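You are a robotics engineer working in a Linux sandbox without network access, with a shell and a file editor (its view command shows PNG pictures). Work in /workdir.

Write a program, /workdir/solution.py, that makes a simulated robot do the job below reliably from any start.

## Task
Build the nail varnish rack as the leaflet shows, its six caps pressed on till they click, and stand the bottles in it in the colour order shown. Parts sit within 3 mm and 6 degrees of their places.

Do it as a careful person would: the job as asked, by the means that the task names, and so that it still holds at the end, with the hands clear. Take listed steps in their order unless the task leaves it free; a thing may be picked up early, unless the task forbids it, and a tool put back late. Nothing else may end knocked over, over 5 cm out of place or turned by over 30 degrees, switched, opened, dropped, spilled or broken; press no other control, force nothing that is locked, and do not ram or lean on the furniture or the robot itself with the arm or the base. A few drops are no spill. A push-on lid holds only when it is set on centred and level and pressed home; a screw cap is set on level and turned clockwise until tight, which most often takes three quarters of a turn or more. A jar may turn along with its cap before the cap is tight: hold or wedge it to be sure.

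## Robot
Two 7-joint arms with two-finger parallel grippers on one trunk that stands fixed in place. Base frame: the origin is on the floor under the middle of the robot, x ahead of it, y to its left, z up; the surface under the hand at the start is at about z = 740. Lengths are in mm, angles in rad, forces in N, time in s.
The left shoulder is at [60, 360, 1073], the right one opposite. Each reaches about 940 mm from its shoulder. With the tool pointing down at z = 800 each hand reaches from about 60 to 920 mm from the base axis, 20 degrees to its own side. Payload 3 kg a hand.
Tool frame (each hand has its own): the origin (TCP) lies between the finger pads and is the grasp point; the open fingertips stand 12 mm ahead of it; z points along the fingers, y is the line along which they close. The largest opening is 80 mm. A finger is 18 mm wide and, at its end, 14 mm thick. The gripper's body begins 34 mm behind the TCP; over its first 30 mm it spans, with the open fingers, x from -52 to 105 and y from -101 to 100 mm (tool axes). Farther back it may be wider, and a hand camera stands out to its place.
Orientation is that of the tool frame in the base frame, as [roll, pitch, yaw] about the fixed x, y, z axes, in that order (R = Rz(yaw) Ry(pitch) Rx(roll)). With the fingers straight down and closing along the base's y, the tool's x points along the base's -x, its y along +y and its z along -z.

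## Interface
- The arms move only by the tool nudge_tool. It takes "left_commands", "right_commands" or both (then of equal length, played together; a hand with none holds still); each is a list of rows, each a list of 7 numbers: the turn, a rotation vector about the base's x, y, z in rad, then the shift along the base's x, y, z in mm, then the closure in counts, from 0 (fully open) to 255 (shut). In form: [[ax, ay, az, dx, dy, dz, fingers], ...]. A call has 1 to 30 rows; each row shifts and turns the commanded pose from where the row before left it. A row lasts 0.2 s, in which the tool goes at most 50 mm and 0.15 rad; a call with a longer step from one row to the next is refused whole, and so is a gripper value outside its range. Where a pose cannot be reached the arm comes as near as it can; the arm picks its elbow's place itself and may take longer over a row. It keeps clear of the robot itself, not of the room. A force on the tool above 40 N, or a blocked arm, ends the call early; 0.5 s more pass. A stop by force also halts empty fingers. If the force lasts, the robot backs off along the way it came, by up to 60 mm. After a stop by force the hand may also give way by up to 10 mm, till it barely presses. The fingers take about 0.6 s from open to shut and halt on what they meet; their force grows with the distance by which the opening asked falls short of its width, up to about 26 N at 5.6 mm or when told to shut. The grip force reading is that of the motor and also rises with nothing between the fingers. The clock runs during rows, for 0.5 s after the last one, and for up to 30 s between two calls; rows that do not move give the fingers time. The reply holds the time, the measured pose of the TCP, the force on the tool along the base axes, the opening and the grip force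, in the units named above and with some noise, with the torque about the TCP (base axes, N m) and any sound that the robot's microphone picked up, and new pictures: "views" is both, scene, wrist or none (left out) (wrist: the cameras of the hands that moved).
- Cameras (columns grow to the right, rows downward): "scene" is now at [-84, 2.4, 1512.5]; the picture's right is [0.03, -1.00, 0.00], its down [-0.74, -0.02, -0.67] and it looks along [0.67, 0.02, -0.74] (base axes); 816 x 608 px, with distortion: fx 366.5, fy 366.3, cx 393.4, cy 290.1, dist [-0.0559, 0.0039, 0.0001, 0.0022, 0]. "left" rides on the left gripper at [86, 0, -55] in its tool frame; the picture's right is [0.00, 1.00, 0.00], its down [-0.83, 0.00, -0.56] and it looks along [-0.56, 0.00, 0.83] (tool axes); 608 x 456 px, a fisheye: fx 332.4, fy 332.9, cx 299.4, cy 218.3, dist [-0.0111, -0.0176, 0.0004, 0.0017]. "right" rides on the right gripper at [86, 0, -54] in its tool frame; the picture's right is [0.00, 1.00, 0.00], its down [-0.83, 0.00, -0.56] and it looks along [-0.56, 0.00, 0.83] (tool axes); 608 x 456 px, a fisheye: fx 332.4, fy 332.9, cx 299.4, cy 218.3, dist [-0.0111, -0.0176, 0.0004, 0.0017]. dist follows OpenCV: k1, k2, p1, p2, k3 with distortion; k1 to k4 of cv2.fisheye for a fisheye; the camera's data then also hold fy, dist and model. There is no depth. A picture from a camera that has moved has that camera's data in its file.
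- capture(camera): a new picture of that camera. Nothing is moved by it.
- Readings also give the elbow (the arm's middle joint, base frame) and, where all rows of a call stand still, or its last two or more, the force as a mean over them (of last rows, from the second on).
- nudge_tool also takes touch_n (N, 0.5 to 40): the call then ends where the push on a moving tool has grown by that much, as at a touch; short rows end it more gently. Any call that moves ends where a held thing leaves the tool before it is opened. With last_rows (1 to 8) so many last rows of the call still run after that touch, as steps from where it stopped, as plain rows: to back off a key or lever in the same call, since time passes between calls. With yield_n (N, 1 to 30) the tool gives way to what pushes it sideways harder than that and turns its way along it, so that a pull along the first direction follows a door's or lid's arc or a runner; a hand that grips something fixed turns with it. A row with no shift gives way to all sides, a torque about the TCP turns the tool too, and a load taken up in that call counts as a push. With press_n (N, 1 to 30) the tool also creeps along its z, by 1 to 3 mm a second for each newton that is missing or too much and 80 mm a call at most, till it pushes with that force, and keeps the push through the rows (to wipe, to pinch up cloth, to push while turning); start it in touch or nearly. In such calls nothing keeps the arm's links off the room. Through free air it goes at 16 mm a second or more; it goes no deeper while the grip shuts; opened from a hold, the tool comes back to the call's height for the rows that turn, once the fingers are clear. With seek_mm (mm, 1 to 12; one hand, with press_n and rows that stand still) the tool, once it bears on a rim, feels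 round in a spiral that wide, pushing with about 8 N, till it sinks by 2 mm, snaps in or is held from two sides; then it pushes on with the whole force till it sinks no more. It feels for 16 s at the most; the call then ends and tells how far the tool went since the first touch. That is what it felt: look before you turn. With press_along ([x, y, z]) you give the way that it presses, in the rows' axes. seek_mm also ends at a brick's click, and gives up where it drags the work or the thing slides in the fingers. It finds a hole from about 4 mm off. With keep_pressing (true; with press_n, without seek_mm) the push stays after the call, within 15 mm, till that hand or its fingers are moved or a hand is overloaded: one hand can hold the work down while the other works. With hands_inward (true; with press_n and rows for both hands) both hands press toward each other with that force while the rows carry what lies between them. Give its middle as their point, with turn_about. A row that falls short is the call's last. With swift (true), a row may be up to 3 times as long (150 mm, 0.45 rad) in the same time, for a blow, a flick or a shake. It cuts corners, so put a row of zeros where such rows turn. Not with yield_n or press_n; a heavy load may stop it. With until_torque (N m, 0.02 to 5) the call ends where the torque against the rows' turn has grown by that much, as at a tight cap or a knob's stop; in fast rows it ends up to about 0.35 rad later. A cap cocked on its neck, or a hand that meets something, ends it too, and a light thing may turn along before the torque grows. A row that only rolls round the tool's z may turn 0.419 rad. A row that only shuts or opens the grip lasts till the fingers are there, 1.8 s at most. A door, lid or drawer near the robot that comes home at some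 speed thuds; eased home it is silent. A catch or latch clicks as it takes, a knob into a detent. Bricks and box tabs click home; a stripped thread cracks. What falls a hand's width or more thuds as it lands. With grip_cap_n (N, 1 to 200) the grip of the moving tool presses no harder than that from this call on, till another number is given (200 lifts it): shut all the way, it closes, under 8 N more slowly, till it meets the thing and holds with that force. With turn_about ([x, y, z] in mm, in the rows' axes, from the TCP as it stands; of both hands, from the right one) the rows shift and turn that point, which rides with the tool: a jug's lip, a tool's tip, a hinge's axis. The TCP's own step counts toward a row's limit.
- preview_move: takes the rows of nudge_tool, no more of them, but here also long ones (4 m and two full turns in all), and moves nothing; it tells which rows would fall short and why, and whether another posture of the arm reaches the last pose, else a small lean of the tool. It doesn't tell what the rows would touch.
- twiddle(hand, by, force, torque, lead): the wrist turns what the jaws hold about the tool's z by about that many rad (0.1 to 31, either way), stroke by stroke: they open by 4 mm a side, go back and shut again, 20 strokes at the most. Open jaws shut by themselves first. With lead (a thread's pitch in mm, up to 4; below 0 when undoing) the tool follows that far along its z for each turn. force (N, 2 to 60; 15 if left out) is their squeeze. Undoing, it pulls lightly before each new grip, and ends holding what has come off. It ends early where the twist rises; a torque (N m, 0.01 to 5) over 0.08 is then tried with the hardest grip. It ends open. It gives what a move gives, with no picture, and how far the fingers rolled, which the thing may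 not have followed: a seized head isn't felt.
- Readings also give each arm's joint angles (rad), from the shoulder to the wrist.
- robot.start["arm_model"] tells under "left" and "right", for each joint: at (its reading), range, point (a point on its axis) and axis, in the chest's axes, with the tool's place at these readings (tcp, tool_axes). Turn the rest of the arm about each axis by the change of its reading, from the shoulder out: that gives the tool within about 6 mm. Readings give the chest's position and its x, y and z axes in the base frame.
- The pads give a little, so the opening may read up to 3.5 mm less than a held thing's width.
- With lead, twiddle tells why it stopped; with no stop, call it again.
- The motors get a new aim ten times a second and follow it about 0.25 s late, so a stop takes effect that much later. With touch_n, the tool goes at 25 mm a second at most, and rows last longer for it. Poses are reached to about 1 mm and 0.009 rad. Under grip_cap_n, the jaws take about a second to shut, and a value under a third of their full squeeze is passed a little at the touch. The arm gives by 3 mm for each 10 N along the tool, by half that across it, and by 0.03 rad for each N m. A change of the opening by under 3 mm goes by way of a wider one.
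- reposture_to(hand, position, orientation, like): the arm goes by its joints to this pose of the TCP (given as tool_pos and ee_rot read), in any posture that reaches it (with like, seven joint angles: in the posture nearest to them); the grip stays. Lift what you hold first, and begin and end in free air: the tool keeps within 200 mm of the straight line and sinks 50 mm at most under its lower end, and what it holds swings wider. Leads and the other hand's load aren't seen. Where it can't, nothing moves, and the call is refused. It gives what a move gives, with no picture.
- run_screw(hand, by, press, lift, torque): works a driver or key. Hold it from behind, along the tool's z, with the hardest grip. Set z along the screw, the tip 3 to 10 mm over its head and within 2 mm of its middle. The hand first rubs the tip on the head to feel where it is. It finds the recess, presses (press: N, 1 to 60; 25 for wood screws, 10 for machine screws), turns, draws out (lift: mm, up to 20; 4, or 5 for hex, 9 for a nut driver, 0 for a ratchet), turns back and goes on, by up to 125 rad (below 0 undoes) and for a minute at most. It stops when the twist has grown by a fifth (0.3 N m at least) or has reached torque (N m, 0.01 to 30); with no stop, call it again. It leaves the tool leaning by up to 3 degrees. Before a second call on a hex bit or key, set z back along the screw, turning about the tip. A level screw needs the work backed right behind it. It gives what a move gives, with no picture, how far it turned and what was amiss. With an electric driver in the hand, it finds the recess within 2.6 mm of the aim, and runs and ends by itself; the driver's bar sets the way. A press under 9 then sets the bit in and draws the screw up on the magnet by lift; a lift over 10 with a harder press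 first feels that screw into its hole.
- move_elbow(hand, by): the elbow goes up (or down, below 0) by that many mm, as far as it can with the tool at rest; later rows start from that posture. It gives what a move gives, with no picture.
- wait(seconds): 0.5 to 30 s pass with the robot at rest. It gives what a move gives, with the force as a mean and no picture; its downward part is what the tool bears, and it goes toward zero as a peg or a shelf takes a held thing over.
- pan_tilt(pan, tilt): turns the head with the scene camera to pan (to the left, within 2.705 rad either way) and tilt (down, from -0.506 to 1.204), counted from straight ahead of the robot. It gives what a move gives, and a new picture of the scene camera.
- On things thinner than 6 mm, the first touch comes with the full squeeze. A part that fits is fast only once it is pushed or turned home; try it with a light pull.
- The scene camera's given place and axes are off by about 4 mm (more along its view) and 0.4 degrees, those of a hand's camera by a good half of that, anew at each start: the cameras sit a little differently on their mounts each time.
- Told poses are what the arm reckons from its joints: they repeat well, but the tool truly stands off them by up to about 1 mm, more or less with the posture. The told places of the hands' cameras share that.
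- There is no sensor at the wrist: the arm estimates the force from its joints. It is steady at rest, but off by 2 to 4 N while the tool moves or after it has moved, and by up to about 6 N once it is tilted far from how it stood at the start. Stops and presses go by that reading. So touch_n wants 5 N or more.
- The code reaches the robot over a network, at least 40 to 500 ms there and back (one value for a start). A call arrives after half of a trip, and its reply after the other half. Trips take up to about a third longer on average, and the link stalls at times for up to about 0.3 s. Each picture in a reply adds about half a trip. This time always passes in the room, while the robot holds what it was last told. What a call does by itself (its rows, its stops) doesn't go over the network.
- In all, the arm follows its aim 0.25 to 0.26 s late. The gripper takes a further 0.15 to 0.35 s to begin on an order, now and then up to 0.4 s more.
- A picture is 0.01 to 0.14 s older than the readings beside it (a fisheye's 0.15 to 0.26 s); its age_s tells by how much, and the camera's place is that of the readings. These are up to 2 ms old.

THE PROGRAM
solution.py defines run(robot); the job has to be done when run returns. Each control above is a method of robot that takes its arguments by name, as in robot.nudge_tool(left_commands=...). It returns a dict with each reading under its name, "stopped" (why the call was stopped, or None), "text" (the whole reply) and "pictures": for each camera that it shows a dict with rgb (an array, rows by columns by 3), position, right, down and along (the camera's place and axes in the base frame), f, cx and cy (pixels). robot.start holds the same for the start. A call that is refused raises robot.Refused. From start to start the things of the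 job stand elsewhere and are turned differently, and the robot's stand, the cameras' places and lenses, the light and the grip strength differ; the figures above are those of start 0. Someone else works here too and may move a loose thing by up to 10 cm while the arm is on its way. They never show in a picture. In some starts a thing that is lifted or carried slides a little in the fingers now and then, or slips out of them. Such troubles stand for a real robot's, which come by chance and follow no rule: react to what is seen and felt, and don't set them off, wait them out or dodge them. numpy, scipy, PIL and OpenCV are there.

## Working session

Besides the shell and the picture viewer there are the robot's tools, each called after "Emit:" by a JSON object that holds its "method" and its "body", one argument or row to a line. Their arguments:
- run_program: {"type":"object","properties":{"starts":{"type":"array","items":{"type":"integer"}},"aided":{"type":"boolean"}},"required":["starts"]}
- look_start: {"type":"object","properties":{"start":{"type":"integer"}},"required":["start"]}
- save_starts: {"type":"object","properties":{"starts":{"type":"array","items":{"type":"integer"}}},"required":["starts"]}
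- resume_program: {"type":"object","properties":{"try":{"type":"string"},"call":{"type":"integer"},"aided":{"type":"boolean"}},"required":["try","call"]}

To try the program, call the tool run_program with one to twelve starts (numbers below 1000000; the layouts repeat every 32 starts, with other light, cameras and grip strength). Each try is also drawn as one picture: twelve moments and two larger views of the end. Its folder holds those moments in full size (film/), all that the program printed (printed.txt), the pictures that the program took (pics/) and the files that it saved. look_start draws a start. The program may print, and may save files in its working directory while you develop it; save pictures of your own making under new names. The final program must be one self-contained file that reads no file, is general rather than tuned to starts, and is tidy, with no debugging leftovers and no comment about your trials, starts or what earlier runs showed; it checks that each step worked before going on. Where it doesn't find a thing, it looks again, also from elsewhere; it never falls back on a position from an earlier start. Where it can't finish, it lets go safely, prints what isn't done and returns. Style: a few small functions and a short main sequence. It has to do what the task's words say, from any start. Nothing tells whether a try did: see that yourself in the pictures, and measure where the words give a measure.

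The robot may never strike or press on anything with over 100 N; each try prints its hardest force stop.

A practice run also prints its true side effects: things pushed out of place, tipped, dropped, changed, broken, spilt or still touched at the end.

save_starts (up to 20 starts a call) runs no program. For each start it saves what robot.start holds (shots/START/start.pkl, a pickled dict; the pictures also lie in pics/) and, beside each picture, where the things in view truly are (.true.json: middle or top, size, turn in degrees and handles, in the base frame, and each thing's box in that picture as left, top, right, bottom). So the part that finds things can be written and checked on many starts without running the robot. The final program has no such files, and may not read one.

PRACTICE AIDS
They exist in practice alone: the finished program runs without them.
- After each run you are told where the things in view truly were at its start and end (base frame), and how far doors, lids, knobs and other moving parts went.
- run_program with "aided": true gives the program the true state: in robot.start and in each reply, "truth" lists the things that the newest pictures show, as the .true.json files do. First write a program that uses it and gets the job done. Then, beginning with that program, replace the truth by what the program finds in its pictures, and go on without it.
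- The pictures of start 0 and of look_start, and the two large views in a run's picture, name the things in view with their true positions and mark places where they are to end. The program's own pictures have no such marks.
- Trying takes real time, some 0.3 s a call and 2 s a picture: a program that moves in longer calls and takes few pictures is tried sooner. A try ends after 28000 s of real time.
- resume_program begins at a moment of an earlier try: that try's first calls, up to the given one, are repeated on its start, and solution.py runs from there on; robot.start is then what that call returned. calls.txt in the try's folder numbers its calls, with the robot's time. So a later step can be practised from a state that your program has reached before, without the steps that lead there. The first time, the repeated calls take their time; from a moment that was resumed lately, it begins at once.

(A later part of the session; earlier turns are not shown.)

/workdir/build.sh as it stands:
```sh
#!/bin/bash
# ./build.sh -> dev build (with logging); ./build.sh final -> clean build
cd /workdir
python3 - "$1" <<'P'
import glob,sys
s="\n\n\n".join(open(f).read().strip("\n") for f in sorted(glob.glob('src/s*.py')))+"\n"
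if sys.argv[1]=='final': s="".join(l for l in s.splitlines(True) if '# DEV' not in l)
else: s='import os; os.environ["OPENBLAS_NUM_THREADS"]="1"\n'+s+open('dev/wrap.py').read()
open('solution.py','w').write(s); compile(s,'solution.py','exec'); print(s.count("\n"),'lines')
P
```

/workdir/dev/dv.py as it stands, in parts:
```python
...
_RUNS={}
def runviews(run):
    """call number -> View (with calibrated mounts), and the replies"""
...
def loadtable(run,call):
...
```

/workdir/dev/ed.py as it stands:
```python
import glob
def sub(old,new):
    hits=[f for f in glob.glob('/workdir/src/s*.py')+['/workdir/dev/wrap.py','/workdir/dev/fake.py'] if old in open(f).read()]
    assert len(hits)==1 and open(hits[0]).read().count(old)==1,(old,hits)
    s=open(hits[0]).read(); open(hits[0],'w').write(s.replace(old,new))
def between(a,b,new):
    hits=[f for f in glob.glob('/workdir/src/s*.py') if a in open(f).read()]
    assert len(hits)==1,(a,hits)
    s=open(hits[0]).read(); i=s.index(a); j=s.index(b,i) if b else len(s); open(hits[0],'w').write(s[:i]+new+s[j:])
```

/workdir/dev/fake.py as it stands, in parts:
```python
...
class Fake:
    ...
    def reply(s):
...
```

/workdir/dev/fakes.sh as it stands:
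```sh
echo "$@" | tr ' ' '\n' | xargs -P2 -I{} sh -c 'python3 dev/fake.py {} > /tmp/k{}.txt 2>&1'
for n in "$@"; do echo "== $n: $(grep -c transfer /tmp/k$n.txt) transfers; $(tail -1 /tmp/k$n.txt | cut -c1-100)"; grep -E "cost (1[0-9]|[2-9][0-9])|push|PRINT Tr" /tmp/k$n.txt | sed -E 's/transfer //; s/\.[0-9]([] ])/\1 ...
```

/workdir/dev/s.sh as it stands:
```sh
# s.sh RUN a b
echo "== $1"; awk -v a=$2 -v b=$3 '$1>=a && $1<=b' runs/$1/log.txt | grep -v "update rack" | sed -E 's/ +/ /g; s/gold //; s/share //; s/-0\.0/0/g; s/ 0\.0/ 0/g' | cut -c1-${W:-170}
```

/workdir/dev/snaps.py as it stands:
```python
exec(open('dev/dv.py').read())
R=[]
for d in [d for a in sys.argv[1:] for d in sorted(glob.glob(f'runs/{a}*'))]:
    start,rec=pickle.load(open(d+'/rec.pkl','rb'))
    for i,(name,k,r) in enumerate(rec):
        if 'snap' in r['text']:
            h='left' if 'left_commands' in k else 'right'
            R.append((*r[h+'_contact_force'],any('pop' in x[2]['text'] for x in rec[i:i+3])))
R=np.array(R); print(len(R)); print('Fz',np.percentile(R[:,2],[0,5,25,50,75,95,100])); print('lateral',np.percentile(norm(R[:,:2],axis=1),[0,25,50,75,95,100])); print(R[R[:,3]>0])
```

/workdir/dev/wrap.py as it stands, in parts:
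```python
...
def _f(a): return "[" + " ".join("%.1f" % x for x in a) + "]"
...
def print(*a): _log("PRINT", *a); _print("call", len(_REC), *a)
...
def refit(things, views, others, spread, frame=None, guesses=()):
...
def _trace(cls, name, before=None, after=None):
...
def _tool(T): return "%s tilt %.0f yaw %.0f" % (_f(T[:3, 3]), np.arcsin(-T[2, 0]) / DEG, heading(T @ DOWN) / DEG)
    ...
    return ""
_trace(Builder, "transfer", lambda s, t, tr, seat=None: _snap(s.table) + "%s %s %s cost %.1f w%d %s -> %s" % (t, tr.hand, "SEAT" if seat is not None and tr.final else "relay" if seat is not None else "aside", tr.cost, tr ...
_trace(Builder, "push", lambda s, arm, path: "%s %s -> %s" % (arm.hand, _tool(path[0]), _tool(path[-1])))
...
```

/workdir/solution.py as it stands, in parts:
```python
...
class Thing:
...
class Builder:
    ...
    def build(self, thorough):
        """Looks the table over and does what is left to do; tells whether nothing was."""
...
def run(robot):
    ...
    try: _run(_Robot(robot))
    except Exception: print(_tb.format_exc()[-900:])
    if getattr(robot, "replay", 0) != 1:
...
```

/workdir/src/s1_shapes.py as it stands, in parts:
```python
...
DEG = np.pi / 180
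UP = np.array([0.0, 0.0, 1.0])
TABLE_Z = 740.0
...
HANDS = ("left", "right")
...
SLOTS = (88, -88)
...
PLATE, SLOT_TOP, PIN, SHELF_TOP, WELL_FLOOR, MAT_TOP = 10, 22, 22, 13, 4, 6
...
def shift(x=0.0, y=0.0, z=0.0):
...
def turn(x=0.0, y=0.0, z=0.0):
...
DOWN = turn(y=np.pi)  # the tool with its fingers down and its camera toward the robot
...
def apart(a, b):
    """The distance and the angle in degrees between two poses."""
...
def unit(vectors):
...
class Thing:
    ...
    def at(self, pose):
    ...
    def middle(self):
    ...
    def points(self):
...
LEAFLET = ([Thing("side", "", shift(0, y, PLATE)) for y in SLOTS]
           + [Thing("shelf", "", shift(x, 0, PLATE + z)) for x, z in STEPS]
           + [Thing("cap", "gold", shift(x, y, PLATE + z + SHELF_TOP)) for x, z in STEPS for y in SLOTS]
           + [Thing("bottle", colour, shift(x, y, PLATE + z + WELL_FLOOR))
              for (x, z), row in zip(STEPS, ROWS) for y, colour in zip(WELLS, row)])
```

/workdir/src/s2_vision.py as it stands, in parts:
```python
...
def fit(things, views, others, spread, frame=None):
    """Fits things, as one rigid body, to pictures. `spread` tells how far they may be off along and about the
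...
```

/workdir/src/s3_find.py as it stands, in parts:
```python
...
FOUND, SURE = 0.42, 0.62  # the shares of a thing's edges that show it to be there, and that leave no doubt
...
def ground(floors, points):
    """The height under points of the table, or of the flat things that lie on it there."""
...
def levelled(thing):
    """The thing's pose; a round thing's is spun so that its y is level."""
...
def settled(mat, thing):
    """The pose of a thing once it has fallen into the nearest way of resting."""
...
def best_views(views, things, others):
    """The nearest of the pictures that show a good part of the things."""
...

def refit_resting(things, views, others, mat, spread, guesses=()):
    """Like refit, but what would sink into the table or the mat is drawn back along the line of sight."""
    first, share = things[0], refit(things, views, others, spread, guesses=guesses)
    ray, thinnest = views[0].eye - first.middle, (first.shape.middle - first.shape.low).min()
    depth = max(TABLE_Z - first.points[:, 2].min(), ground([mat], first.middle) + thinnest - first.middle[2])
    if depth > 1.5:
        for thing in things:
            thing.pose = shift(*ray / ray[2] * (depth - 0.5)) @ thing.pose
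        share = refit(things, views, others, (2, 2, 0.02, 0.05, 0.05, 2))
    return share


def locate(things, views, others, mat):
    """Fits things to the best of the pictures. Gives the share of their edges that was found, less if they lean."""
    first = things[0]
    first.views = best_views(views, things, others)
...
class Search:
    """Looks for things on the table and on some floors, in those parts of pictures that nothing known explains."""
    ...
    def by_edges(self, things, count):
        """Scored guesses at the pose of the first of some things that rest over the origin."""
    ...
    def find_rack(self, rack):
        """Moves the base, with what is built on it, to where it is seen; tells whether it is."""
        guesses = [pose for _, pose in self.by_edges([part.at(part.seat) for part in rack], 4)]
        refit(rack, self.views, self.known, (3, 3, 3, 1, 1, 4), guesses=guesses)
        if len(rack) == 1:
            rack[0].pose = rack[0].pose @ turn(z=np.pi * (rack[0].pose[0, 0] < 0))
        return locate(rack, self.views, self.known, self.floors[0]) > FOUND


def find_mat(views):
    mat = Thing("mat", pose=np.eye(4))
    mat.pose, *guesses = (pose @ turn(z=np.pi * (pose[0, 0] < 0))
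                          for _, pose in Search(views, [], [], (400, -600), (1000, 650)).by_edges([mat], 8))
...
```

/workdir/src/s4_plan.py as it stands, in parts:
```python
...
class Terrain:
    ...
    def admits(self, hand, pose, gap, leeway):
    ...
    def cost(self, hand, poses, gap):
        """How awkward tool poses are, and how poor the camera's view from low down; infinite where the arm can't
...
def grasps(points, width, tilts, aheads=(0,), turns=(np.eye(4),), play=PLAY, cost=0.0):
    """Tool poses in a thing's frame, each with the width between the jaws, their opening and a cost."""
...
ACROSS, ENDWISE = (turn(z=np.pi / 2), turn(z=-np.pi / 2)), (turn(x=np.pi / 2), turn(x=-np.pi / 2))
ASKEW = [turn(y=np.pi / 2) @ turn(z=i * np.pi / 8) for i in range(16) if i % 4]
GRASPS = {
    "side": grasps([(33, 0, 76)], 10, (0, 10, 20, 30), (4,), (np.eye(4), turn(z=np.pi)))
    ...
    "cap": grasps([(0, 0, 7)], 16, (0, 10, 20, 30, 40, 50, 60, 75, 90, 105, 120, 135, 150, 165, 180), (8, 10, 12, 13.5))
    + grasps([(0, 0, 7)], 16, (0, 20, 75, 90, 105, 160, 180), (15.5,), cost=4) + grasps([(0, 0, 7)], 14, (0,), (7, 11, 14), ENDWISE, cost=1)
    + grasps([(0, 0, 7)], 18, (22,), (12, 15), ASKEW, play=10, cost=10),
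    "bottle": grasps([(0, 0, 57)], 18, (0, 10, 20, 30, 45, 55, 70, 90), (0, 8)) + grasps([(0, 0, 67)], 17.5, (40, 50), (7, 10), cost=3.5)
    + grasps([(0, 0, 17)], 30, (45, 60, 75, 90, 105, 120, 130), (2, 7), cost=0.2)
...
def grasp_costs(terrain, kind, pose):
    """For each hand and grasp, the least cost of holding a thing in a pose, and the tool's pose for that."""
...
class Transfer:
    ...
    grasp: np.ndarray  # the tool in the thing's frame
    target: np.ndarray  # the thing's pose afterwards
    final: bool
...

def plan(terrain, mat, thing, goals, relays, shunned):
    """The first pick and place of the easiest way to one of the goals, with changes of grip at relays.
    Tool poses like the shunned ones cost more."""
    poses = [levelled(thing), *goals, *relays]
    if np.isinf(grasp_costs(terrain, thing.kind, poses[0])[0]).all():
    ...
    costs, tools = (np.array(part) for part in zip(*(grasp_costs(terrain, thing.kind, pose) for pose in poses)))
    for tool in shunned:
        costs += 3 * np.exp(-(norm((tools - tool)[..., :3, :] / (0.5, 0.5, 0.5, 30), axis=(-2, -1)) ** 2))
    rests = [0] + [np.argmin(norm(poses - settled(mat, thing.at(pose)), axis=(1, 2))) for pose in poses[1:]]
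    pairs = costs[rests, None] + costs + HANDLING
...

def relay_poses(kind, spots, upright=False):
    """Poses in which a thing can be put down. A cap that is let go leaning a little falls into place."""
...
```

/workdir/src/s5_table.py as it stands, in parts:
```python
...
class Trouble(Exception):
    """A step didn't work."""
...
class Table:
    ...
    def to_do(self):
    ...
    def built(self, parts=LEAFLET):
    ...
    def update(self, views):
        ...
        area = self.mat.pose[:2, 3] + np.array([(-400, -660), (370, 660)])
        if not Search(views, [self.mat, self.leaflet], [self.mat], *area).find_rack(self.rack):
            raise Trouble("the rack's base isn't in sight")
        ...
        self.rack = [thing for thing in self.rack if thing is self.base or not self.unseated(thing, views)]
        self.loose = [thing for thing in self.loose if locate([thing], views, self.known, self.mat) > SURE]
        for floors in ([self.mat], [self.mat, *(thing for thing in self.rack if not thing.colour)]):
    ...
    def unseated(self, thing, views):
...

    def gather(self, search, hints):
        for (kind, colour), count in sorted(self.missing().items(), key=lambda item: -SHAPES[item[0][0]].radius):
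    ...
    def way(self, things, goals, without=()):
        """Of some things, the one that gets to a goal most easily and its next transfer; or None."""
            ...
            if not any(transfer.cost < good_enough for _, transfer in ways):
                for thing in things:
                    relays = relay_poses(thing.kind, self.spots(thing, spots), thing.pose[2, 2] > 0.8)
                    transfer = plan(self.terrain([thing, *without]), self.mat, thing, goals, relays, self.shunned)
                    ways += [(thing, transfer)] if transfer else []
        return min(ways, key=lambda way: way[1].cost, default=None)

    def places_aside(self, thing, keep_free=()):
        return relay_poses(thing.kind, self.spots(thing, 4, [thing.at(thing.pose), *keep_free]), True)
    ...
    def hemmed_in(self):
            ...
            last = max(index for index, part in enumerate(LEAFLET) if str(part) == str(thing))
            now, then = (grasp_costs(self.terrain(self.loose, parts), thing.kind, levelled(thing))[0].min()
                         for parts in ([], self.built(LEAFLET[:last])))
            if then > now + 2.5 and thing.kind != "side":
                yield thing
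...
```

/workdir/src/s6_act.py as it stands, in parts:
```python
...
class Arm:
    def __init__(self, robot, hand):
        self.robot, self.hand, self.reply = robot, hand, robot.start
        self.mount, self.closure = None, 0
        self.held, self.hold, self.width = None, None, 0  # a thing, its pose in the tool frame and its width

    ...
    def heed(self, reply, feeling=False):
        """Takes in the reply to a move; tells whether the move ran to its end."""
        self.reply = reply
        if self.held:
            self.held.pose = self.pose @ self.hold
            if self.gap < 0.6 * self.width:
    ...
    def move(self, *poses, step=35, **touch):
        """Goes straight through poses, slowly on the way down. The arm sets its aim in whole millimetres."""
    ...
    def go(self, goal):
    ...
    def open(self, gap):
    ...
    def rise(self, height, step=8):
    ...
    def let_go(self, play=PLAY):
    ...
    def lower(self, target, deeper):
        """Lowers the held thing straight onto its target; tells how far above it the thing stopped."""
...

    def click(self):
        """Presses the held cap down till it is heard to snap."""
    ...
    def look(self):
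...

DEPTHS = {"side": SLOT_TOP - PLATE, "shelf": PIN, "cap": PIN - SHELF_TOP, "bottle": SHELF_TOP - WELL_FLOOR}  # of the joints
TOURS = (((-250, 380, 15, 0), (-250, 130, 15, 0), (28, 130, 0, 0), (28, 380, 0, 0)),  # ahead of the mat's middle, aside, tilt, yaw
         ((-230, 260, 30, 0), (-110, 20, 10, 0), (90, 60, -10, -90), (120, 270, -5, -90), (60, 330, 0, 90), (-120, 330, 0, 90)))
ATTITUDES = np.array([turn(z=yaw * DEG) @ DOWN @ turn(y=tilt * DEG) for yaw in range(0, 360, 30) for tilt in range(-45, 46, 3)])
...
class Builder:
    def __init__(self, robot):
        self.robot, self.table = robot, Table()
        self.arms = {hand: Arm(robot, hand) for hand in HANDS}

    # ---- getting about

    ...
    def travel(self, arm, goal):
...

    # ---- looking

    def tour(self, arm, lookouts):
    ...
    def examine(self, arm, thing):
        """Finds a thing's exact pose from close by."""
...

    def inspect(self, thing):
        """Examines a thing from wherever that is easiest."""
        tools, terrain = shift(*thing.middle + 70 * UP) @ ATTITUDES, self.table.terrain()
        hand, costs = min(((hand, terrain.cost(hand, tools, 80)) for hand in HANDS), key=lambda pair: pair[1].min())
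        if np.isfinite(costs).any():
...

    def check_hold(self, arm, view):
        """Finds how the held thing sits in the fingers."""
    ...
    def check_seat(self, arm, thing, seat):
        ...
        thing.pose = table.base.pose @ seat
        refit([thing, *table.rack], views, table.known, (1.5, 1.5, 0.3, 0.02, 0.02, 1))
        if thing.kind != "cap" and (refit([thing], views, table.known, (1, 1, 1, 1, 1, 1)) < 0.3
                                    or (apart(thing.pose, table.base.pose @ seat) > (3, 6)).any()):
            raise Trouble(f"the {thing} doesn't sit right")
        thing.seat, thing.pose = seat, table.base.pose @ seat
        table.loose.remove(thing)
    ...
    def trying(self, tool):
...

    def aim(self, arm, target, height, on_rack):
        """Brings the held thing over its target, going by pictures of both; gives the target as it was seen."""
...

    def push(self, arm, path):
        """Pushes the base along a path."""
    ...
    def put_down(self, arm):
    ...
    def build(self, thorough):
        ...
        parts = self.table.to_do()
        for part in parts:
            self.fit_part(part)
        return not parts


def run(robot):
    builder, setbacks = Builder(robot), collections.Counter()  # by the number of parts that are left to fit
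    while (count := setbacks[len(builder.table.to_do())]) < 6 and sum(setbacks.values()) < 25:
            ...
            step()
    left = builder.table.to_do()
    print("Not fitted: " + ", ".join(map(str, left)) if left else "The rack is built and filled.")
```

```bash
cd /workdir && cat > /tmp/e.py <<'P'
exec(open('/workdir/dev/ed.py').read())
# --- resting
between('def refit_resting(','def locate(','''def refit_resting(things, views, others, mat, spread, guesses=()):
    """Like refit, but what would float, or sink into the table or the mat, is drawn along the line of sight till it rests."""
    first, share = things[0], refit(things, views, others, spread, guesses=guesses)
    ray, thinnest = views[0].eye - first.middle, (first.shape.middle - first.shape.low).min()
    floors = [other for other in others if other.kind in ("mat", "base", "side", "shelf") and other not in things]
    sunk = max(TABLE_Z - first.points[:, 2].min(), ground([mat], first.middle) + thinnest - first.middle[2], 0)
    lift = sunk or -max((first.points[:, 2] - ground(floors, first.points)).min(), 0)
    if abs(lift) > 1.5:
        for thing in things:
            thing.pose = shift(*ray / ray[2] * (lift - 0.5 * np.sign(lift))) @ thing.pose
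        share = refit(things, views, others, (2, 2, 0.02, 0.05, 0.05, 2))
    return share


''')
sub('''        guesses = [pose for _, pose in self.by_edges([part.at(part.seat) for part in rack], 4)]
        refit(rack, self.views, self.known, (3, 3, 3, 1, 1, 4), guesses=guesses)
        if len(rack) == 1:
            rack[0].pose = rack[0].pose @ turn(z=np.pi * (rack[0].pose[0, 0] < 0))
        return locate(rack, self.views, self.known, self.floors[0]) > FOUND
''','''        guesses = [pose for _, pose in self.by_edges([part.at(part.seat) for part in rack], 4)]
        base, *_ = moved = [part.at(part.pose) for part in rack]
        refit(moved, self.views, self.known, (3, 3, 3, 1, 1, 4), guesses=guesses)
        if len(rack) == 1:
            base.pose = base.pose @ turn(z=np.pi * (base.pose[:3, 0] @ rack[0].pose[:3, 0] < 0))
        seen = locate(moved, self.views, self.known, self.floors[0]) > FOUND
        for part in rack if seen else []:
            part.pose = base.pose @ part.seat
        return seen
''')
# --- rack integrity
between('        if not Search(views, [self.mat, self.leaflet], [self.mat], *area).find_rack','        self.loose = [thing for thing in self.loose if locate','''        search = Search(views, [self.mat, self.leaflet], [self.mat], *area)
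        if not search.find_rack(self.rack) and not search.find_rack(self.intact(views)):
            raise Trouble("the rack's base isn't in sight")
        hints = [*self.loose, *self.rack, *self.built(self.to_do()[:1])]  # the next part may have slid into its place
        self.rack = self.intact(views)
''')
sub('''    def gather(self''','''    def intact(self, views):
        """What is left of the rack in the pictures. Shelves don't count without both sides."""
        rack = [part for part in self.rack if part is self.base or not self.unseated(part, views)]
        frame = [part for part in rack if part.kind in ("base", "side")]
        return rack if len(frame) > len(SLOTS) else frame

    def gather(self''')
# --- hemmed in
sub('''            now, then = (grasp_costs(self.terrain(self.loose, parts), thing.kind, levelled(thing))[0].min()
                         for parts in ([], self.built(LEAFLET[:last])))
''','''            nearer = shift(*8 * unit((thing.middle - self.base.middle)[:2]), 8)
            now, then = (grasp_costs(self.terrain(self.loose, parts), thing.kind, levelled(thing))[0].min()
                         for parts in ([], [part.at(nearer @ part.pose) for part in self.built(LEAFLET[:last])]))
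''')
sub('''            if then > now + 2.5 and thing.kind != "side":''','''            if then > 2.5 + (0 if thing.kind == "cap" else now) and thing.kind != "side":''')
# --- snatch
sub('''ASKEW = [turn(y=np.pi / 2) @ turn(z=i * np.pi / 8) for i in range(16) if i % 4]
''','')
sub('''    + grasps([(0, 0, 7)], 16, (0, 20, 75, 90, 105, 160, 180), (15.5,), cost=4) + grasps([(0, 0, 7)], 14, (0,), (7, 11, 14), ENDWISE, cost=1)
    + grasps([(0, 0, 7)], 18, (22,), (12, 15), ASKEW, play=10, cost=10),
''','''    + grasps([(0, 0, 7)], 14, (0,), (7, 11, 14), ENDWISE, cost=1),
''')
sub('''    target: np.ndarray  # the thing's pose afterwards''','''    target: np.ndarray  # the thing's pose afterwards; None for any free spot''')
sub('''    for tool in shunned:
        costs += 3 * np.exp(-(norm((tools - tool)[..., :3, :] / (0.5, 0.5, 0.5, 30), axis=(-2, -1)) ** 2))
''','''    costs += dislike(tools, shunned)
''')
sub('''def plan(terrain, mat, thing, goals, relays, shunned):
    """The first pick and place of the easiest way to one of the goals, with changes of grip at relays.
    Tool poses like the shunned ones cost more."""
''','''def dislike(tools, shunned):
    """What tool poses cost more for being like shunned ones."""
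    return sum(3 * np.exp(-norm((tools - tool)[..., :3, :] / (0.5, 0.5, 0.5, 30), axis=(-2, -1)) ** 2) for tool in shunned)


def plan(terrain, mat, thing, goals, relays, shunned):
    """The first pick and place of the easiest way to one of the goals, with changes of grip at relays."""
''')
sub('''def relay_poses(''','''def snatch(terrain, cap, shunned):
    """For a cap that is hard to get at: the best of many more grasps, with the jaws askew to it if need be."""
    holds = np.array([DOWN @ turn(y=tilt * DEG) @ turn(x=lean * DEG) @ shift(x, 0, -ahead) for tilt, lean, x, ahead
                      in itertools.product(range(-52, 41, 4), (0, -7, 7), (0, -4, 4), (9, 12, 14.5))])
    extras = 0.08 * (norm(holds[:, :3, 3], axis=1) - 9) ** 2 + 30 * holds[:, 2, 1] ** 2
    transfers = []
    for hand, yaw in itertools.product(HANDS, range(0, 360, 10)):
        tools = shift(*cap.middle) @ turn(z=yaw * DEG) @ holds
        askew = np.arcsin(np.minimum(abs(tools[:, :3, 1] @ cap.pose[:3, 2]), 1))
        costs = terrain.cost(hand, tools, 28) + extras + 6 * np.sin(2 * askew) ** 2 + dislike(tools, shunned)
        best = np.argmin(costs)
        width = np.interp(askew[best] / DEG, (20, 45, 80), (16, 17.5, 14))
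        transfers.append(Transfer(hand, width, 28, inv(cap.pose) @ tools[best], None, False, costs[best]))
    return min((transfer for transfer in transfers if np.isfinite(transfer.cost)), key=lambda transfer: transfer.cost, default=None)


def relay_poses(''')
sub('''        return min(ways, key=lambda way: way[1].cost, default=None)
''','''        for thing in things:
            if not ways and thing.kind == "cap":
                terrain = self.terrain([thing, *without])
                transfer = grasp_costs(terrain, "cap", levelled(thing))[0].min() > 1.5 and snatch(terrain, thing, self.shunned)
                ways += [(thing, transfer)] if transfer else []
        return min(ways, key=lambda way: way[1].cost, default=None)
''')
# --- acting
sub('''        self.mount, self.closure = None, 0
''','''        self.mount, self.closure, self.heard_pop = None, 0, False
''')
sub('''        self.reply = reply
        if self.held:''','''        self.reply = reply
        self.heard_pop |= "pop" in reply["text"]
        if self.held:''')
sub('''    def click(self):''','''    def enter(self, above, *way):
        """Takes the held part from above a joint along some poses into it; tells whether it got there."""
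        self.go(above @ inv(self.hold))
        if len(way) > 1 and self.lower(way[0], 0) > 2.2:
            return False
        for pose in way[1:-1]:
            self.move(pose @ inv(self.hold), step=3)
        return self.lower(way[-1], 1.5) < 4.5

    def click(self):''')
sub('''DEPTHS = {"side": SLOT_TOP - PLATE, "shelf": PIN, "cap": PIN - SHELF_TOP, "bottle": SHELF_TOP - WELL_FLOOR}  # of the joints
''','''ENTRIES = {  # The ways into the joints. A side goes corner first, and a shelf keeps off the edge of the next step.
    "side": [shift(69 + x, 0, z) @ turn(y=tilt * DEG) @ shift(-69) for x, z, tilt in ((-4, 22, 5), (-4, 4, 5), (1.3, 4, 5), (1.3, 4, 0))],
    "shelf": [shift(-3, 0, 37), shift(-3, 0, 25), shift(0.5, 0, 25)], "cap": [shift(z=24)], "bottle": [shift(z=24)]}
NEARBY = [np.sqrt(i % 12) * np.array([1.15 * np.cos(2.4 * i - 1.7), 0.8 * np.sin(2.4 * i - 1.7)]) for i in range(18)]  # a spiral
''')
sub('''        self.arms = {hand: Arm(robot, hand) for hand in HANDS}
''','''        self.arms = {hand: Arm(robot, hand) for hand in HANDS}
        self.doubtful = []  # caps that may have sprung up
''')
sub('''    # ---- looking
''','''    def hover(self, point, gap):
        """Brings the fingertips of a hand to a point, in whichever attitude is easiest; gives its arm."""
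        tools, terrain = shift(*point) @ ATTITUDES @ shift(z=-12), self.table.terrain()
        hand, costs = min(((hand, terrain.cost(hand, tools, gap)) for hand in HANDS), key=lambda pair: pair[1].min())
        if np.isinf(costs).all():
            raise Trouble("a place is out of reach")
        self.arms[hand].open(gap)
        self.travel(self.arms[hand], tools[np.argmin(costs)])
        return self.arms[hand]

    # ---- looking
''')
between('    def inspect(self','    def check_hold(','''    def inspect(self, thing):
        self.examine(self.hover(thing.middle + 60 * UP, 80), thing)

''')
sub('''        refit([thing, *table.rack], views, table.known, (1.5, 1.5, 0.3, 0.02, 0.02, 1))
        if thing.kind != "cap" and (refit([thing], views, table.known, (1, 1, 1, 1, 1, 1)) < 0.3
                                    or (apart(thing.pose, table.base.pose @ seat) > (3, 6)).any()):
            raise Trouble(f"the {thing} doesn't sit right")
''','''        refit([thing, *table.rack], views, table.known, (2, 2, 0.3, 0.02, 0.02, 1))
        if thing.kind != "cap" and (refit([thing], views, table.known, (1, 1, 1, 1, 1, 1)) < (0.3 if thing.colour else 0.5)
                                    or (apart(thing.pose, table.base.pose @ seat) > (3, 6)).any()):
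            raise Trouble(f"the {thing} doesn't sit right")
''')
between('    def aim(self','    def push(self','''    def aim(self, arm, target, offset, on_rack):
        """Brings the held thing to an offset from its target, going by pictures of both; gives the target as it was seen."""
        table, thing, seat = self.table, arm.held, inv(self.table.base.pose) @ target
        for _ in range(4):
            view = arm.look()
            self.check_hold(arm, view)
            if on_rack:
                if refit(table.rack, [view], table.known, (2, 2, 0.3, 0.02, 0.02, 1), shift(*target[:3, 3])) < 0.33:
                    raise Trouble("the rack isn't where it was")
                target = table.base.pose @ seat
            if not table.terrain([thing]).admits(arm.hand, target @ inv(arm.hold), arm.gap, 3):
                raise Trouble(f"the {thing} can't be set down as it is held")
            if apart(thing.pose, target @ offset).max() < 4:
                break
            arm.go(target @ offset @ inv(arm.hold))
        return target

    def insert(self, arm, target, seat):
        """Sets the held part into its joint. Where it lands on the rim, it is tried nearby."""
        base, thing = self.table.base, arm.held
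        spin = inv(base.pose @ seat) @ target
        entry = inv(spin) @ ENTRIES[thing.kind] @ spin
        self.travel(arm, target @ entry[0] @ inv(arm.hold))
        for aside in NEARBY:
            target = shift(*arm.pose[:2, :2] @ aside) @ self.aim(arm, base.pose @ seat @ spin, entry[0], True)
            if arm.enter(*target @ entry, target):
                return arm.click() if thing.kind == "cap" else None
        raise Trouble(f"the {thing} won't go in")

    def set_down(self, arm, target):
        self.travel(arm, shift(z=20) @ target @ inv(arm.hold))
        self.aim(arm, target, inv(target) @ shift(z=20) @ target, False)
        arm.go(shift(z=20) @ target @ inv(arm.hold))
        arm.lower(target, 0.5)

    def transfer(self, thing, transfer, seat=None):
        """One pick and place, onto the table or, if it ends the thing's way there, into a seat on the rack."""
        arm, seating = self.arms[transfer.hand], seat is not None and transfer.final
        if not self.pick(arm, thing, transfer):
            return
        if transfer.target is None:
            self.check_hold(arm, arm.look())
            self.put_down(arm)
        else:
            with self.trying(transfer.target @ transfer.grasp):
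                if seating:
                    self.insert(arm, transfer.target, seat)
                else:
                    self.set_down(arm, transfer.target)
        arm.let_go(transfer.gap - transfer.width + 1)
        if seating:
            self.check_seat(arm, thing, seat)
        else:
            thing.pose = settled(self.table.mat, thing)
            self.examine(arm, thing)

    def press_caps(self):
        """Pressing one cap on can make another spring up with a pop. Then each is pressed again, with the fingertips."""
        for _ in range(30):
            for arm in self.arms.values():
                if arm.heard_pop:
                    arm.heard_pop, self.doubtful = False, [part for part in self.table.rack if part.kind == "cap"]
            if not self.doubtful:
                return
            arm = self.hover(self.doubtful[0].middle + 17 * UP, 0)
            arm.move(shift(z=-24) @ arm.pose, step=1.5, touch_n=14)
            arm.rise(20)
            self.doubtful.pop(0)
        raise Trouble("the caps don't stay on")

''')
sub('''        for part in parts:
            self.fit_part(part)
        return not parts
''','''        for part in parts:
            if part.kind == "bottle":
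                self.press_caps()
            self.fit_part(part)
        self.press_caps()
        return not parts
''')
sub('''    left = builder.table.to_do()
''','''    left = builder.doubtful + builder.table.to_do()
''')
sub('''_tool(tr.target @ tr.grasp)))''','''"SNATCH" if tr.target is None else _tool(tr.target @ tr.grasp)))
_trace(Builder, "hover", lambda s, p, g: _f(p), lambda s, arm, *a: arm.hand + " " + _tool(arm.pose))''')
P
python3 /tmp/e.py && ./build.sh && cat > dev/mktables.py <<'P'
# first-survey tables of all runs -> tables/LAYOUT.pkl (newest wins)
import glob,pickle
for d in sorted(glob.glob('/workdir/runs/0[1-9]*')):
    if d.split('/')[-1]<'014' or not glob.glob(d+'/states.pkl'): continue
    S=pickle.load(open(d+'/states.pkl','rb'))
    if S and min(S)<70: pickle.dump(S[min(S)][:2],open('/workdir/tables/%d.pkl'%(int(d.split('start')[1])%32),'wb'))
P
python3 dev/mktables.py; ls tables | sort -n | tr '\n' ' '; time H=8 bash dev/fakes.sh 5 7
```

```text
1637 lines
0.pkl 1.pkl 2.pkl 3.pkl 4.pkl 5.pkl 6.pkl 7.pkl 8.pkl 9.pkl 10.pkl 11.pkl 12.pkl 13.pkl 14.pkl 15.pkl 16.pkl 17.pkl 18.pkl 19.pkl 20.pkl 21.pkl 23.pkl 24.pkl 25.pkl 27.pkl 29.pkl 108.pkl == 5: 8 transfers; 431 transfer white bottle right SEAT cost 10.6 w18 [475.6 -147.6 760.5] tilt -45 yaw -45 -> [728.8 2
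32 gold cap left aside cost 27 w16 [831 234 762] tilt -33 yaw -176 -> [401 340 758] tilt 15 yaw -165
226 gold cap left relay cost 17 w16 [400 345 757] tilt 30 yaw -113 -> [598 291 763] tilt -45 yaw -90
415 white bottle right relay cost 13 w18 [502 -402 754] tilt 0 yaw 80 -> [471 -143 754] tilt 0 yaw 135
431 white bottle right SEAT cost 10 w18 [475 -147 760] tilt -45 yaw -45 -> [728 22 906] tilt 45 yaw 30 829.800000000014
== 7: 7 transfers; 381 transfer purple bottle right SEAT cost 4.0 w18 [871.5 -312.5 797.3] tilt -10 yaw -180 -> [655.7 
15 gold cap left aside cost 13 w16 [884 74 758] tilt -40 yaw -165 -> [426 107 757] tilt -40 yaw -15
250 orange bottle right relay cost 20 w30 [680 -357 756] tilt -30 yaw 94 -> [418 -391 756] tilt -30 yaw -90
270 orange bottle right relay cost 14 w18 [418 -345 760] tilt -45 yaw 90 -> [402 -32 802] tilt 45 yaw 150
real	1m14.479s
user	1m43.576s
sys	0m4.653s
```

```bash
cd /workdir && cat > /tmp/e.py <<'P'
exec(open('/workdir/dev/ed.py').read())
sub('''        self.arms[hand].open(gap)
        self.travel(self.arms[hand], tools[np.argmin(costs)])
        return self.arms[hand]
''','''        arm = self.arms[hand]
        arm.open(min(gap, arm.gap))
        self.travel(arm, tools[np.argmin(costs)])
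        arm.open(gap)
        return arm
''')
P
python3 /tmp/e.py; cat > dev/t1.py <<'P'
exec(open('dev/dv.py').read())
import re
for d in sorted(glob.glob('runs/016*')):
    run=d[5:]; V,_=runviews(run); out=[]
    for l in open(d+'/log.txt'):
        if m:=re.match(r'(\d+)   fit check_seat shelf 1 ',l):
            n=int(m[1]); t=loadtable(run,n)
            for s in t.rack[1:3]:
                others=[o for o in t.known if o is not s]
                out.append('%.2f%s'%(fit([s],[V[n]],others,(1,1,1,1,1,1))[1],'' if best_views([V[n]],[s],others) else '-'))
    print(run,*out); _RUNS.clear()
P
python3 dev/t1.py
```

```text
016_start161 0.64- 0.65- 0.66- 0.58- 0.44- 0.41-
016_start162 0.71- 0.64- 0.70- 0.67 0.36- 0.41-
016_start165 0.76- 0.63- 0.73- 0.60- 0.43- 0.36-
016_start167 0.69- 0.64- 0.70- 0.58- 0.51- 0.46-
016_start168 0.68- 0.69- 0.75- 0.58- 0.48- 0.36-
016_start169 0.64- 0.77- 0.68- 0.57- 0.63- 0.50-
016_start171 0.57- 0.23- 0.65- 0.14- 0.00- 0.10
016_start172 0.72- 0.62- 0.74 0.64- 0.45- 0.40-
016_start173 0.76- 0.63- 0.69 0.63- 0.53- 0.51-
016_start174 0.78- 0.69- 0.72- 0.62- 0.54- 0.53-
016_start175 0.65 0.69- 0.75 0.66- 0.51- 0.47-
016_start180 0.64- 0.71- 0.75- 0.64- 0.32- 0.42-
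```

```bash
cd /workdir && cat > dev/resume.py <<'P'
# resume.py RUN CALL [python code run with b=builder]: dev build that starts with the table known at that call
exec(open('dev/dv.py').read())
run_,call=sys.argv[1],int(sys.argv[2]); os.system('./build.sh'); runviews(run_)
S=pickle.load(open(f'runs/{run_}/states.pkl','rb')); st=S[max(n for n in S if n<=call)]; M=pickle.load(open(f'runs/{run_}/mounts.pkl','rb'))
import zlib,base64
L=lambda a: None if a is None else np.asarray(a).tolist()
data=([(k,c,L(p),L(s)) for k,c,p,s in st[0]],[L(h) for h in st[1]],{h:L(m) for h,m in M.items()})
open('solution.py','a').write(f'''
import zlib as _z, base64 as _b
_init = Builder.__init__
def _resumed(b, robot):
    _init(b, robot); th, room, M = _pk.loads(_z.decompress(_b.b64decode({base64.b64encode(zlib.compress(pickle.dumps(data)))!r})))
    t = b.table; th = [Thing(k, c, np.array(p), seat=None if s is None else np.array(s)) for k, c, p, s in th]; t.mat, t.leaflet, t.base = th[:3]
    t.rack = [x for x in th if x.seat is not None]; t.loose = [x for x in th[2:] if x.seat is None]; t.room = [np.array(h) for h in room]; t.rails = [0, 0]
    for h, a in b.arms.items(): a.mount = np.array(M[h]); a.closure = round(255 * (1 - a.gap / 80))
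    _BENCH.append(b)
    exec({(sys.argv[3] if len(sys.argv)>3 else "")!r}, globals(), dict(b=b, t=t))
Builder.__init__ = _resumed
''')
P
python3 dev/resume.py 016_start169 526 "
for i in range(3):
    b.arms['left'].heard_pop=True; b.press_caps(); b.arms['left'].look()
raise Exception('done')"; cat dev/resurvey.py | head -20; python3 dev/resurvey.py 016_start171:232 | cut -c1-700
```

```text
1639 lines
# resurvey.py RUN:CALL ... replays Table.update at these calls
exec(open('dev/dv.py').read())
for a in sys.argv[1:][int(os.environ.get("O",0))::int(os.environ.get("S",1))]:
    run,n=a.split(':'); n=int(n); V,R=runviews(run)
    k=[int(l.split()[2]) for l in open(f'runs/{run}/log.txt') if l.startswith(f'{n} update')][0]
    views=[v for m,v in V.items() if m<=n and v.hand][-k:]
    try: t=loadtable(run,n); t.rails=[0,0]
    except ValueError: t=Table()
    if os.environ.get('DROP'): t.loose=[x for x in t.loose if x.kind!=os.environ['DROP']]
    T=[q for r in R[max(0,n-45):n+1] for q in (lambda x:x['things'] if isinstance(x,dict) else x)(r.get('truth') or [])]
    t0=time.time(); t.update(views)
    print(a,'%.0fs'%(time.time()-t0),'missing',list(t.missing().elements()),' '.join('%s %.2f %s;'%(x.colour or x.kind,x.share,compare(x,T)) for x in t.loose if '!!' in compare(x,T) or x.share<.5 or x.kind==os.environ.get('DROP')))Traceback (most recent call last):
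  File "/workdir/dev/resurvey.py", line 11, in <module>
    t0=time.time(); t.update(views)
                    ~~~~~~~~^^^^^^^
  File "/workdir/dev/wrap.py", line 37, in new
    r = old(self, *a, **k)
  File "/workdir/src/s5_table.py", line 47, in update
    raise Trouble("the rack's base isn't in sight")
Trouble: the rack's base isn't in sight
```

Emit:
{"method": "resume_program", "body": {
  "try": "016_start169",
  "call": 526,
  "aided": true
}}

```text
start 169: the program ran to its end; ended at 1021 s after 74 calls; force stops 0; side effects: none; picture: runs/017_start169/film.png
truly, at the start (base frame, mm): rack base middle [688.0, 125.0, 757.0], turned -90.0 degrees; stepped rack side middle [688.0, -28.0, 798.0], turned -90.0 degrees; stepped rack side middle [688.0, -74.0, 798.0], turned -90.0 degrees; rack shelf middle [415.0, 398.0, 746.0], turned -87.0 degrees; red varnish bottle middle [413.0, 108.0, 778.0], turned 19.0 degrees; orange varnish bottle middle [797.0, -117.0, 784.0], turned 160.0 degrees; yellow varnish bottle middle [472.0, 66.0, 778.0], turned -52.0 degrees; rack shelf middle [634.0, 479.0, 752.0], turned -84.0 degrees; green varnish bottle middle [418.0, -89.0, 778.0], turned -121.0 degrees; teal varnish bottle middle [571.0, -327.0, 778.0], turned 51.0 degrees; blue varnish bottle middle [828.0, -312.0, 778.0], turned -87.0 degrees; rack shelf middle [720.0, 385.0, 752.0], turned -90.0 degrees; purple varnish bottle middle [899.0, -216.0, 778.0], turned 136.0 degrees; pink varnish bottle middle [535.0, 59.0, 784.0], turned -18.0 degrees; white varnish bottle middle [833.0, 53.0, 778.0], turned 162.0 degrees; gold end cap middle [775.0, 592.0, 747.0], turned -173.0 degrees
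truly, at the end (base frame, mm): rack base middle [688.0, 125.0, 757.0], turned -90.0 degrees; stepped rack side middle [689.0, 213.0, 808.0], turned -90.0 degrees; stepped rack side middle [689.0, 37.0, 808.0], turned -90.0 degrees; rack shelf middle [735.0, 124.0, 844.0], turned 90.0 degrees; red varnish bottle middle [413.0, 108.0, 778.0], turned 19.0 degrees; orange varnish bottle middle [797.0, -117.0, 784.0], turned 160.0 degrees; yellow varnish bottle middle [472.0, 66.0, 778.0], turned -52.0 degrees; rack shelf middle [643.0, 125.0, 788.0], turned 90.0 degrees; green varnish bottle middle [418.0, -89.0, 778.0], turned -121.0 degrees; teal varnish bottle middle [571.0, -327.0, 778.0], turned 51.0 degrees; blue varnish bottle middle [828.0, -312.0, 778.0], turned -87.0 degrees; rack shelf middle [688.0, 125.0, 816.0], turned -90.0 degrees; purple varnish bottle middle [899.0, -216.0, 778.0], turned 136.0 degrees; pink varnish bottle middle [535.0, 59.0, 784.0], turned -18.0 degrees; white varnish bottle middle [833.0, 53.0, 778.0], turned 162.0 degrees; gold end cap middle [643.0, 36.0, 804.0], turned 170.0 degrees
call 74 Traceback (most recent call last):
  File "solution.py", line 1634, in run
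    try: _run(_Robot(robot))
         ~~~~^^^^^^^^^^^^^^^
  File "solution.py", line 1540, in run
    builder, setbacks = Builder(robot), collections.Counter()  # by the number of parts that are left to fit
                        ~~~~~~~^^^^^^^
  File "solution.py", line 1649, in _resumed
    exec("\nfor i in range(3):\n    b.arms['left'].heard_pop=True; b.press_caps(); b.arms['left'].look()\nraise Exception('done')", globals(), dict(b=b, t=t))
    ~~~~^^^^^^^^^^^^^^^^^^^^^^^^^^^^^^^^^^^^^^^^^^^^^^^^^^^^^^^^^^^^^^^^^^^^^^^^^^^^^^^^^^^^^^^^^^^^^^^^^^^^^^^^^^^^^^^^^^^^^^^^^^^^^^^^^^^^^^^^^^^^^^^^^^^^^^
  File "<string>", line 4, in <module>
Exception: done

real 73 cpu 3
```

```bash
cd /workdir && bash dev/s.sh 017_start169 0 74 | grep -v "hover \[" | cut -c1-110 | head -30; python3 dev/calls.py 017_start169 1 20; K=0.9 python3 dev/pics.py 017_start169 0-600
```

```text
== 017_start169
8 hover left [643.3 212.9 831.6] tilt -0 yaw 0
9 > touch
13 hover left [643.0 37.4 831.4] tilt -0 yaw 0
14 > heard: snap touch
19 hover left [687.9 213.0 858.0] tilt -0 yaw 0
20 > touch
24 hover left [688.7 36.9 858.0] tilt 0 yaw 0
25 > touch
31 hover left [643.1 213.0 830.8] tilt 0 yaw 0
32 > touch
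36 hover left [642.0 36.7 830.1] tilt -0 yaw 0
37 > touch
42 hover left [688.8 212.9 858.9] tilt -0 yaw 0
43 > touch
47 hover left [688.9 36.0 858.0] tilt -0 yaw 0
48 > touch
54 hover left [642.7 213.9 831.2] tilt -0 yaw 0
55 > touch
59 hover left [642.9 35.8 831.2] tilt -0 yaw 0
60 > touch
66 hover left [687.8 212.8 857.7] tilt -0 yaw 0
67 > touch
71 hover left [688.9 35.9 859.8] tilt -0 yaw 0
72 > touch
74 PRINT Traceback (most recent call last):
1 nudge l [380.4 360.1 1080.4] tilt -0 yaw 0 gap 0.0 F [-2.2 -0.7 0.5] 
2 repos r [585.3 -94.3 955.5] tilt -0 yaw -0 gap 27.9 F [0.8 -0.5 0.2] 
3 repos r [483.2 -227.8 1018.5] tilt -0 yaw -0 gap 27.9 F [0.5 -0.2 0.2] 
4 repos r [380.0 -360.1 1079.9] tilt 0 yaw -0 gap 27.9 F [-0.5 -1.5 0.6] 
5 repos l [472.7 308.6 998.6] tilt -0 yaw -0 gap 0.0 F [-0.8 -0.9 2.5] 
6 repos l [564.1 256.8 916.9] tilt -0 yaw -0 gap 0.0 F [0.7 -0.2 2.2] 
7 repos l [643.2 212.8 846.1] tilt -0 yaw -0 gap 0.0 F [-0.7 -0.7 0.9] 
8 nudge l [643.3 212.9 831.6] tilt -0 yaw 0 gap 0.0 F [-1.5 0.6 0.2] 
9 nudge l [643.2 212.5 821.7] tilt -0 yaw 0 gap 0.0 F [-0.9 0.4 1.9] STOP
10 nudge l [643.0 212.5 841.8] tilt -0 yaw 0 gap 0.0 F [0.2 2.4 -1.3] 
11 nudge l [643.0 212.4 845.2] tilt -0 yaw 0 gap 0.0 F [1.4 0.4 -1.3] 
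12 repos l [643.1 36.7 846.1] tilt -0 yaw 0 gap 0.0 F [-1.0 0.8 0.5] 
13 nudge l [643.0 37.4 831.4] tilt -0 yaw 0 gap 0.0 F [-0.8 0.3 1.1] 
14 nudge l [643.5 36.1 823.1] tilt -0 yaw 0 gap 0.0 F [-0.1 0.8 0.8] STOP
15 nudge l [642.8 37.0 842.9] tilt -0 yaw 0 gap 0.0 F [0.4 -1.2 0.6] 
16 nudge l [642.8 36.9 874.2] tilt -0 yaw 0 gap 0.0 F [0.3 -0.2 0.3] 
17 repos l [665.7 124.6 874.2] tilt -0 yaw -0 gap 0.0 F [0.2 -0.9 0.8] 
18 repos l [689.4 213.0 874.5] tilt -0 yaw 0 gap 0.0 F [-1.8 -1.5 2.0] 
19 nudge l [687.9 213.0 858.0] tilt -0 yaw 0 gap 0.0 F [1.5 1.3 1.5] 
20 nudge l [688.5 212.3 849.6] tilt -0 yaw 0 gap 0.0 F [-0.4 -1.1 1.9] STOP
```

```bash
cd /workdir && python3 dev/calls.py 017_start169 1 74 | grep STOP; cat > dev/t1.py <<'P'
exec(open('dev/dv.py').read())
s,rec=pickle.load(open('runs/017_start169/rec.pkl','rb'))
print(rec[13][2]['text'][-330:])
for n,(a,b,r) in enumerate(rec):
    t=r.get('truth')
    if t and a=='capture':
        t=t['things'] if isinstance(t,dict) else t
        print(n+1,[q for q in t if 'cap' in q['name']])
P
python3 dev/t1.py; ls runs/017_start169/film runs/017_start169/pics; cat runs/017_start169/printed.txt | head -3;  K=1.3 python3 dev/pics.py 017_start169 0-560
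```

```text
9 nudge l [643.2 212.5 821.7] tilt -0 yaw 0 gap 0.0 F [-0.9 0.4 1.9] STOP
14 nudge l [643.5 36.1 823.1] tilt -0 yaw 0 gap 0.0 F [-0.1 0.8 0.8] STOP
20 nudge l [688.5 212.3 849.6] tilt -0 yaw 0 gap 0.0 F [-0.4 -1.1 1.9] STOP
25 nudge l [689.3 35.8 849.7] tilt -0 yaw 0 gap 0.0 F [-1.4 1.9 1.6] STOP
32 nudge l [643.0 212.8 821.9] tilt -0 yaw 0 gap 0.0 F [0.1 0.4 2.5] STOP
37 nudge l [642.1 35.9 823.1] tilt -0 yaw 0 gap 0.0 F [-0.5 0.6 1.3] STOP
43 nudge l [689.5 212.3 849.8] tilt -0 yaw 0 gap 0.0 F [-0.4 -0.9 1.5] STOP
48 nudge l [689.3 35.1 849.8] tilt -0 yaw 0 gap 0.0 F [0.2 0.8 2.4] STOP
55 nudge l [643.1 213.7 821.7] tilt -0 yaw 0 gap 0.0 F [-2.9 -0.5 0.8] STOP
60 nudge l [643.1 35.2 823.0] tilt -0 yaw 0 gap 0.0 F [-0.1 -1.2 2.1] STOP
67 nudge l [688.2 212.6 849.8] tilt -0 yaw 0 gap 0.0 F [-1.2 0.0 2.4] STOP
72 nudge l [689.2 35.3 849.9] tilt -0 yaw 0 gap 0.0 F [-0.7 -1.1 2.0] STOP
's z of: [4.712, -2.094]
chest position: [-0.0, -0.1, 1073.0]
chest axes: [[1.0, 0.0, 0.0], [0.0, 1.0, 0.0], [0.0, 0.0, 1.0]]
head pan, tilt: [0.079, 0.829]
heard: snap
stopped in row 12 (left hand): the force on the tool changed by as much as was asked; the commanded pose now lies on the row's line, as far along as the tool got
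27 [{'name': 'gold end cap', 'centre': [643.0, 37.0, 804.0], 'size': [16.0, 16.0, 14.0], 'yaw': 170.0, 'tilt': 0, 'foot_top_z': [797.0, 811.0]}]
50 [{'name': 'gold end cap', 'centre': [643.0, 37.0, 804.0], 'size': [16.0, 16.0, 14.0], 'yaw': 170.0, 'tilt': 0, 'foot_top_z': [797.0, 811.0]}]
74 [{'name': 'gold end cap', 'centre': [643.0, 36.0, 804.0], 'size': [16.0, 16.0, 14.0], 'yaw': 170.0, 'tilt': 0, 'foot_top_z': [797.0, 811.0]}]
runs/017_start169/film:
00_0s.png
01_24s.png
02_95s.png
03_136s.png
04_175s.png
05_254s.png
06_314s.png
07_455s.png
08_567s.png
09_704s.png
10_963s.png
11_1021s.png

runs/017_start169/pics:
573_right.json
573_right.png
601_left.json
601_left.png
625_left.json
625_left.png
650_left.json
650_left.png
call 74 Traceback (most recent call last):
  File "solution.py", line 1634, in run
    try: _run(_Robot(robot))
```

View /workdir/pics/a.png

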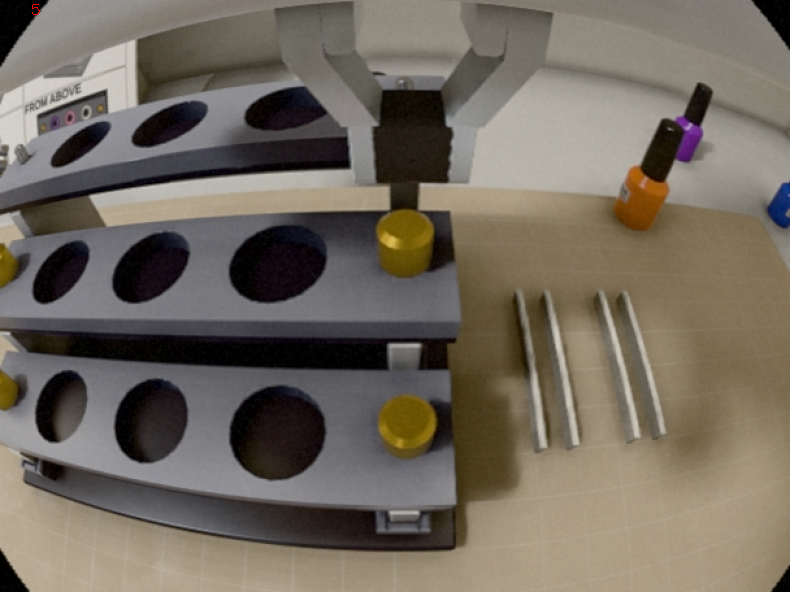

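```bash
cd /workdir && tail -2 runs/017_start169/calls.txt | cut -c1-100; python3 dev/resume.py 016_start169 526 "
arm=b.arms['left']; A=t.rack[7]; B=t.rack[6]
def rep(s): _print(s,_f(arm.pose[:3,3]),_f(arm.reply['left_contact_force']),arm.gap,[l for l in arm.reply['text'].split(chr(10)) if 'heard' in l])
def pull(c,n):
    arm.open(28); T=shift(*c.middle+9*UP)@DOWN; arm.go(shift(z=60)@T); arm.feel(T); arm.open(0); rep('grip')
    for i in range(n): arm.send([(0,0,0,0,0,2)]); rep('pull')
    for i in range(n+7):
        arm.send([(0,0,0,0,0,-2)]); rep('push')
        if arm.reply['left_contact_force'][2]>22: break
    arm.let_go(); rep('free'); arm.look(); _print([q['centre'] for q in _truth() if 'cap' in q['name']])
pull(A,3); pull(A,8); pull(B,7)
raise Exception('done')"; sed -i 's/print(_tb.format_exc()\[-900:\])/print(_tb.format_exc()[-60:])/' solution.py
```

```text
599 1020.4 s nudge_tool
600 1020.5 s capture
1639 lines
```

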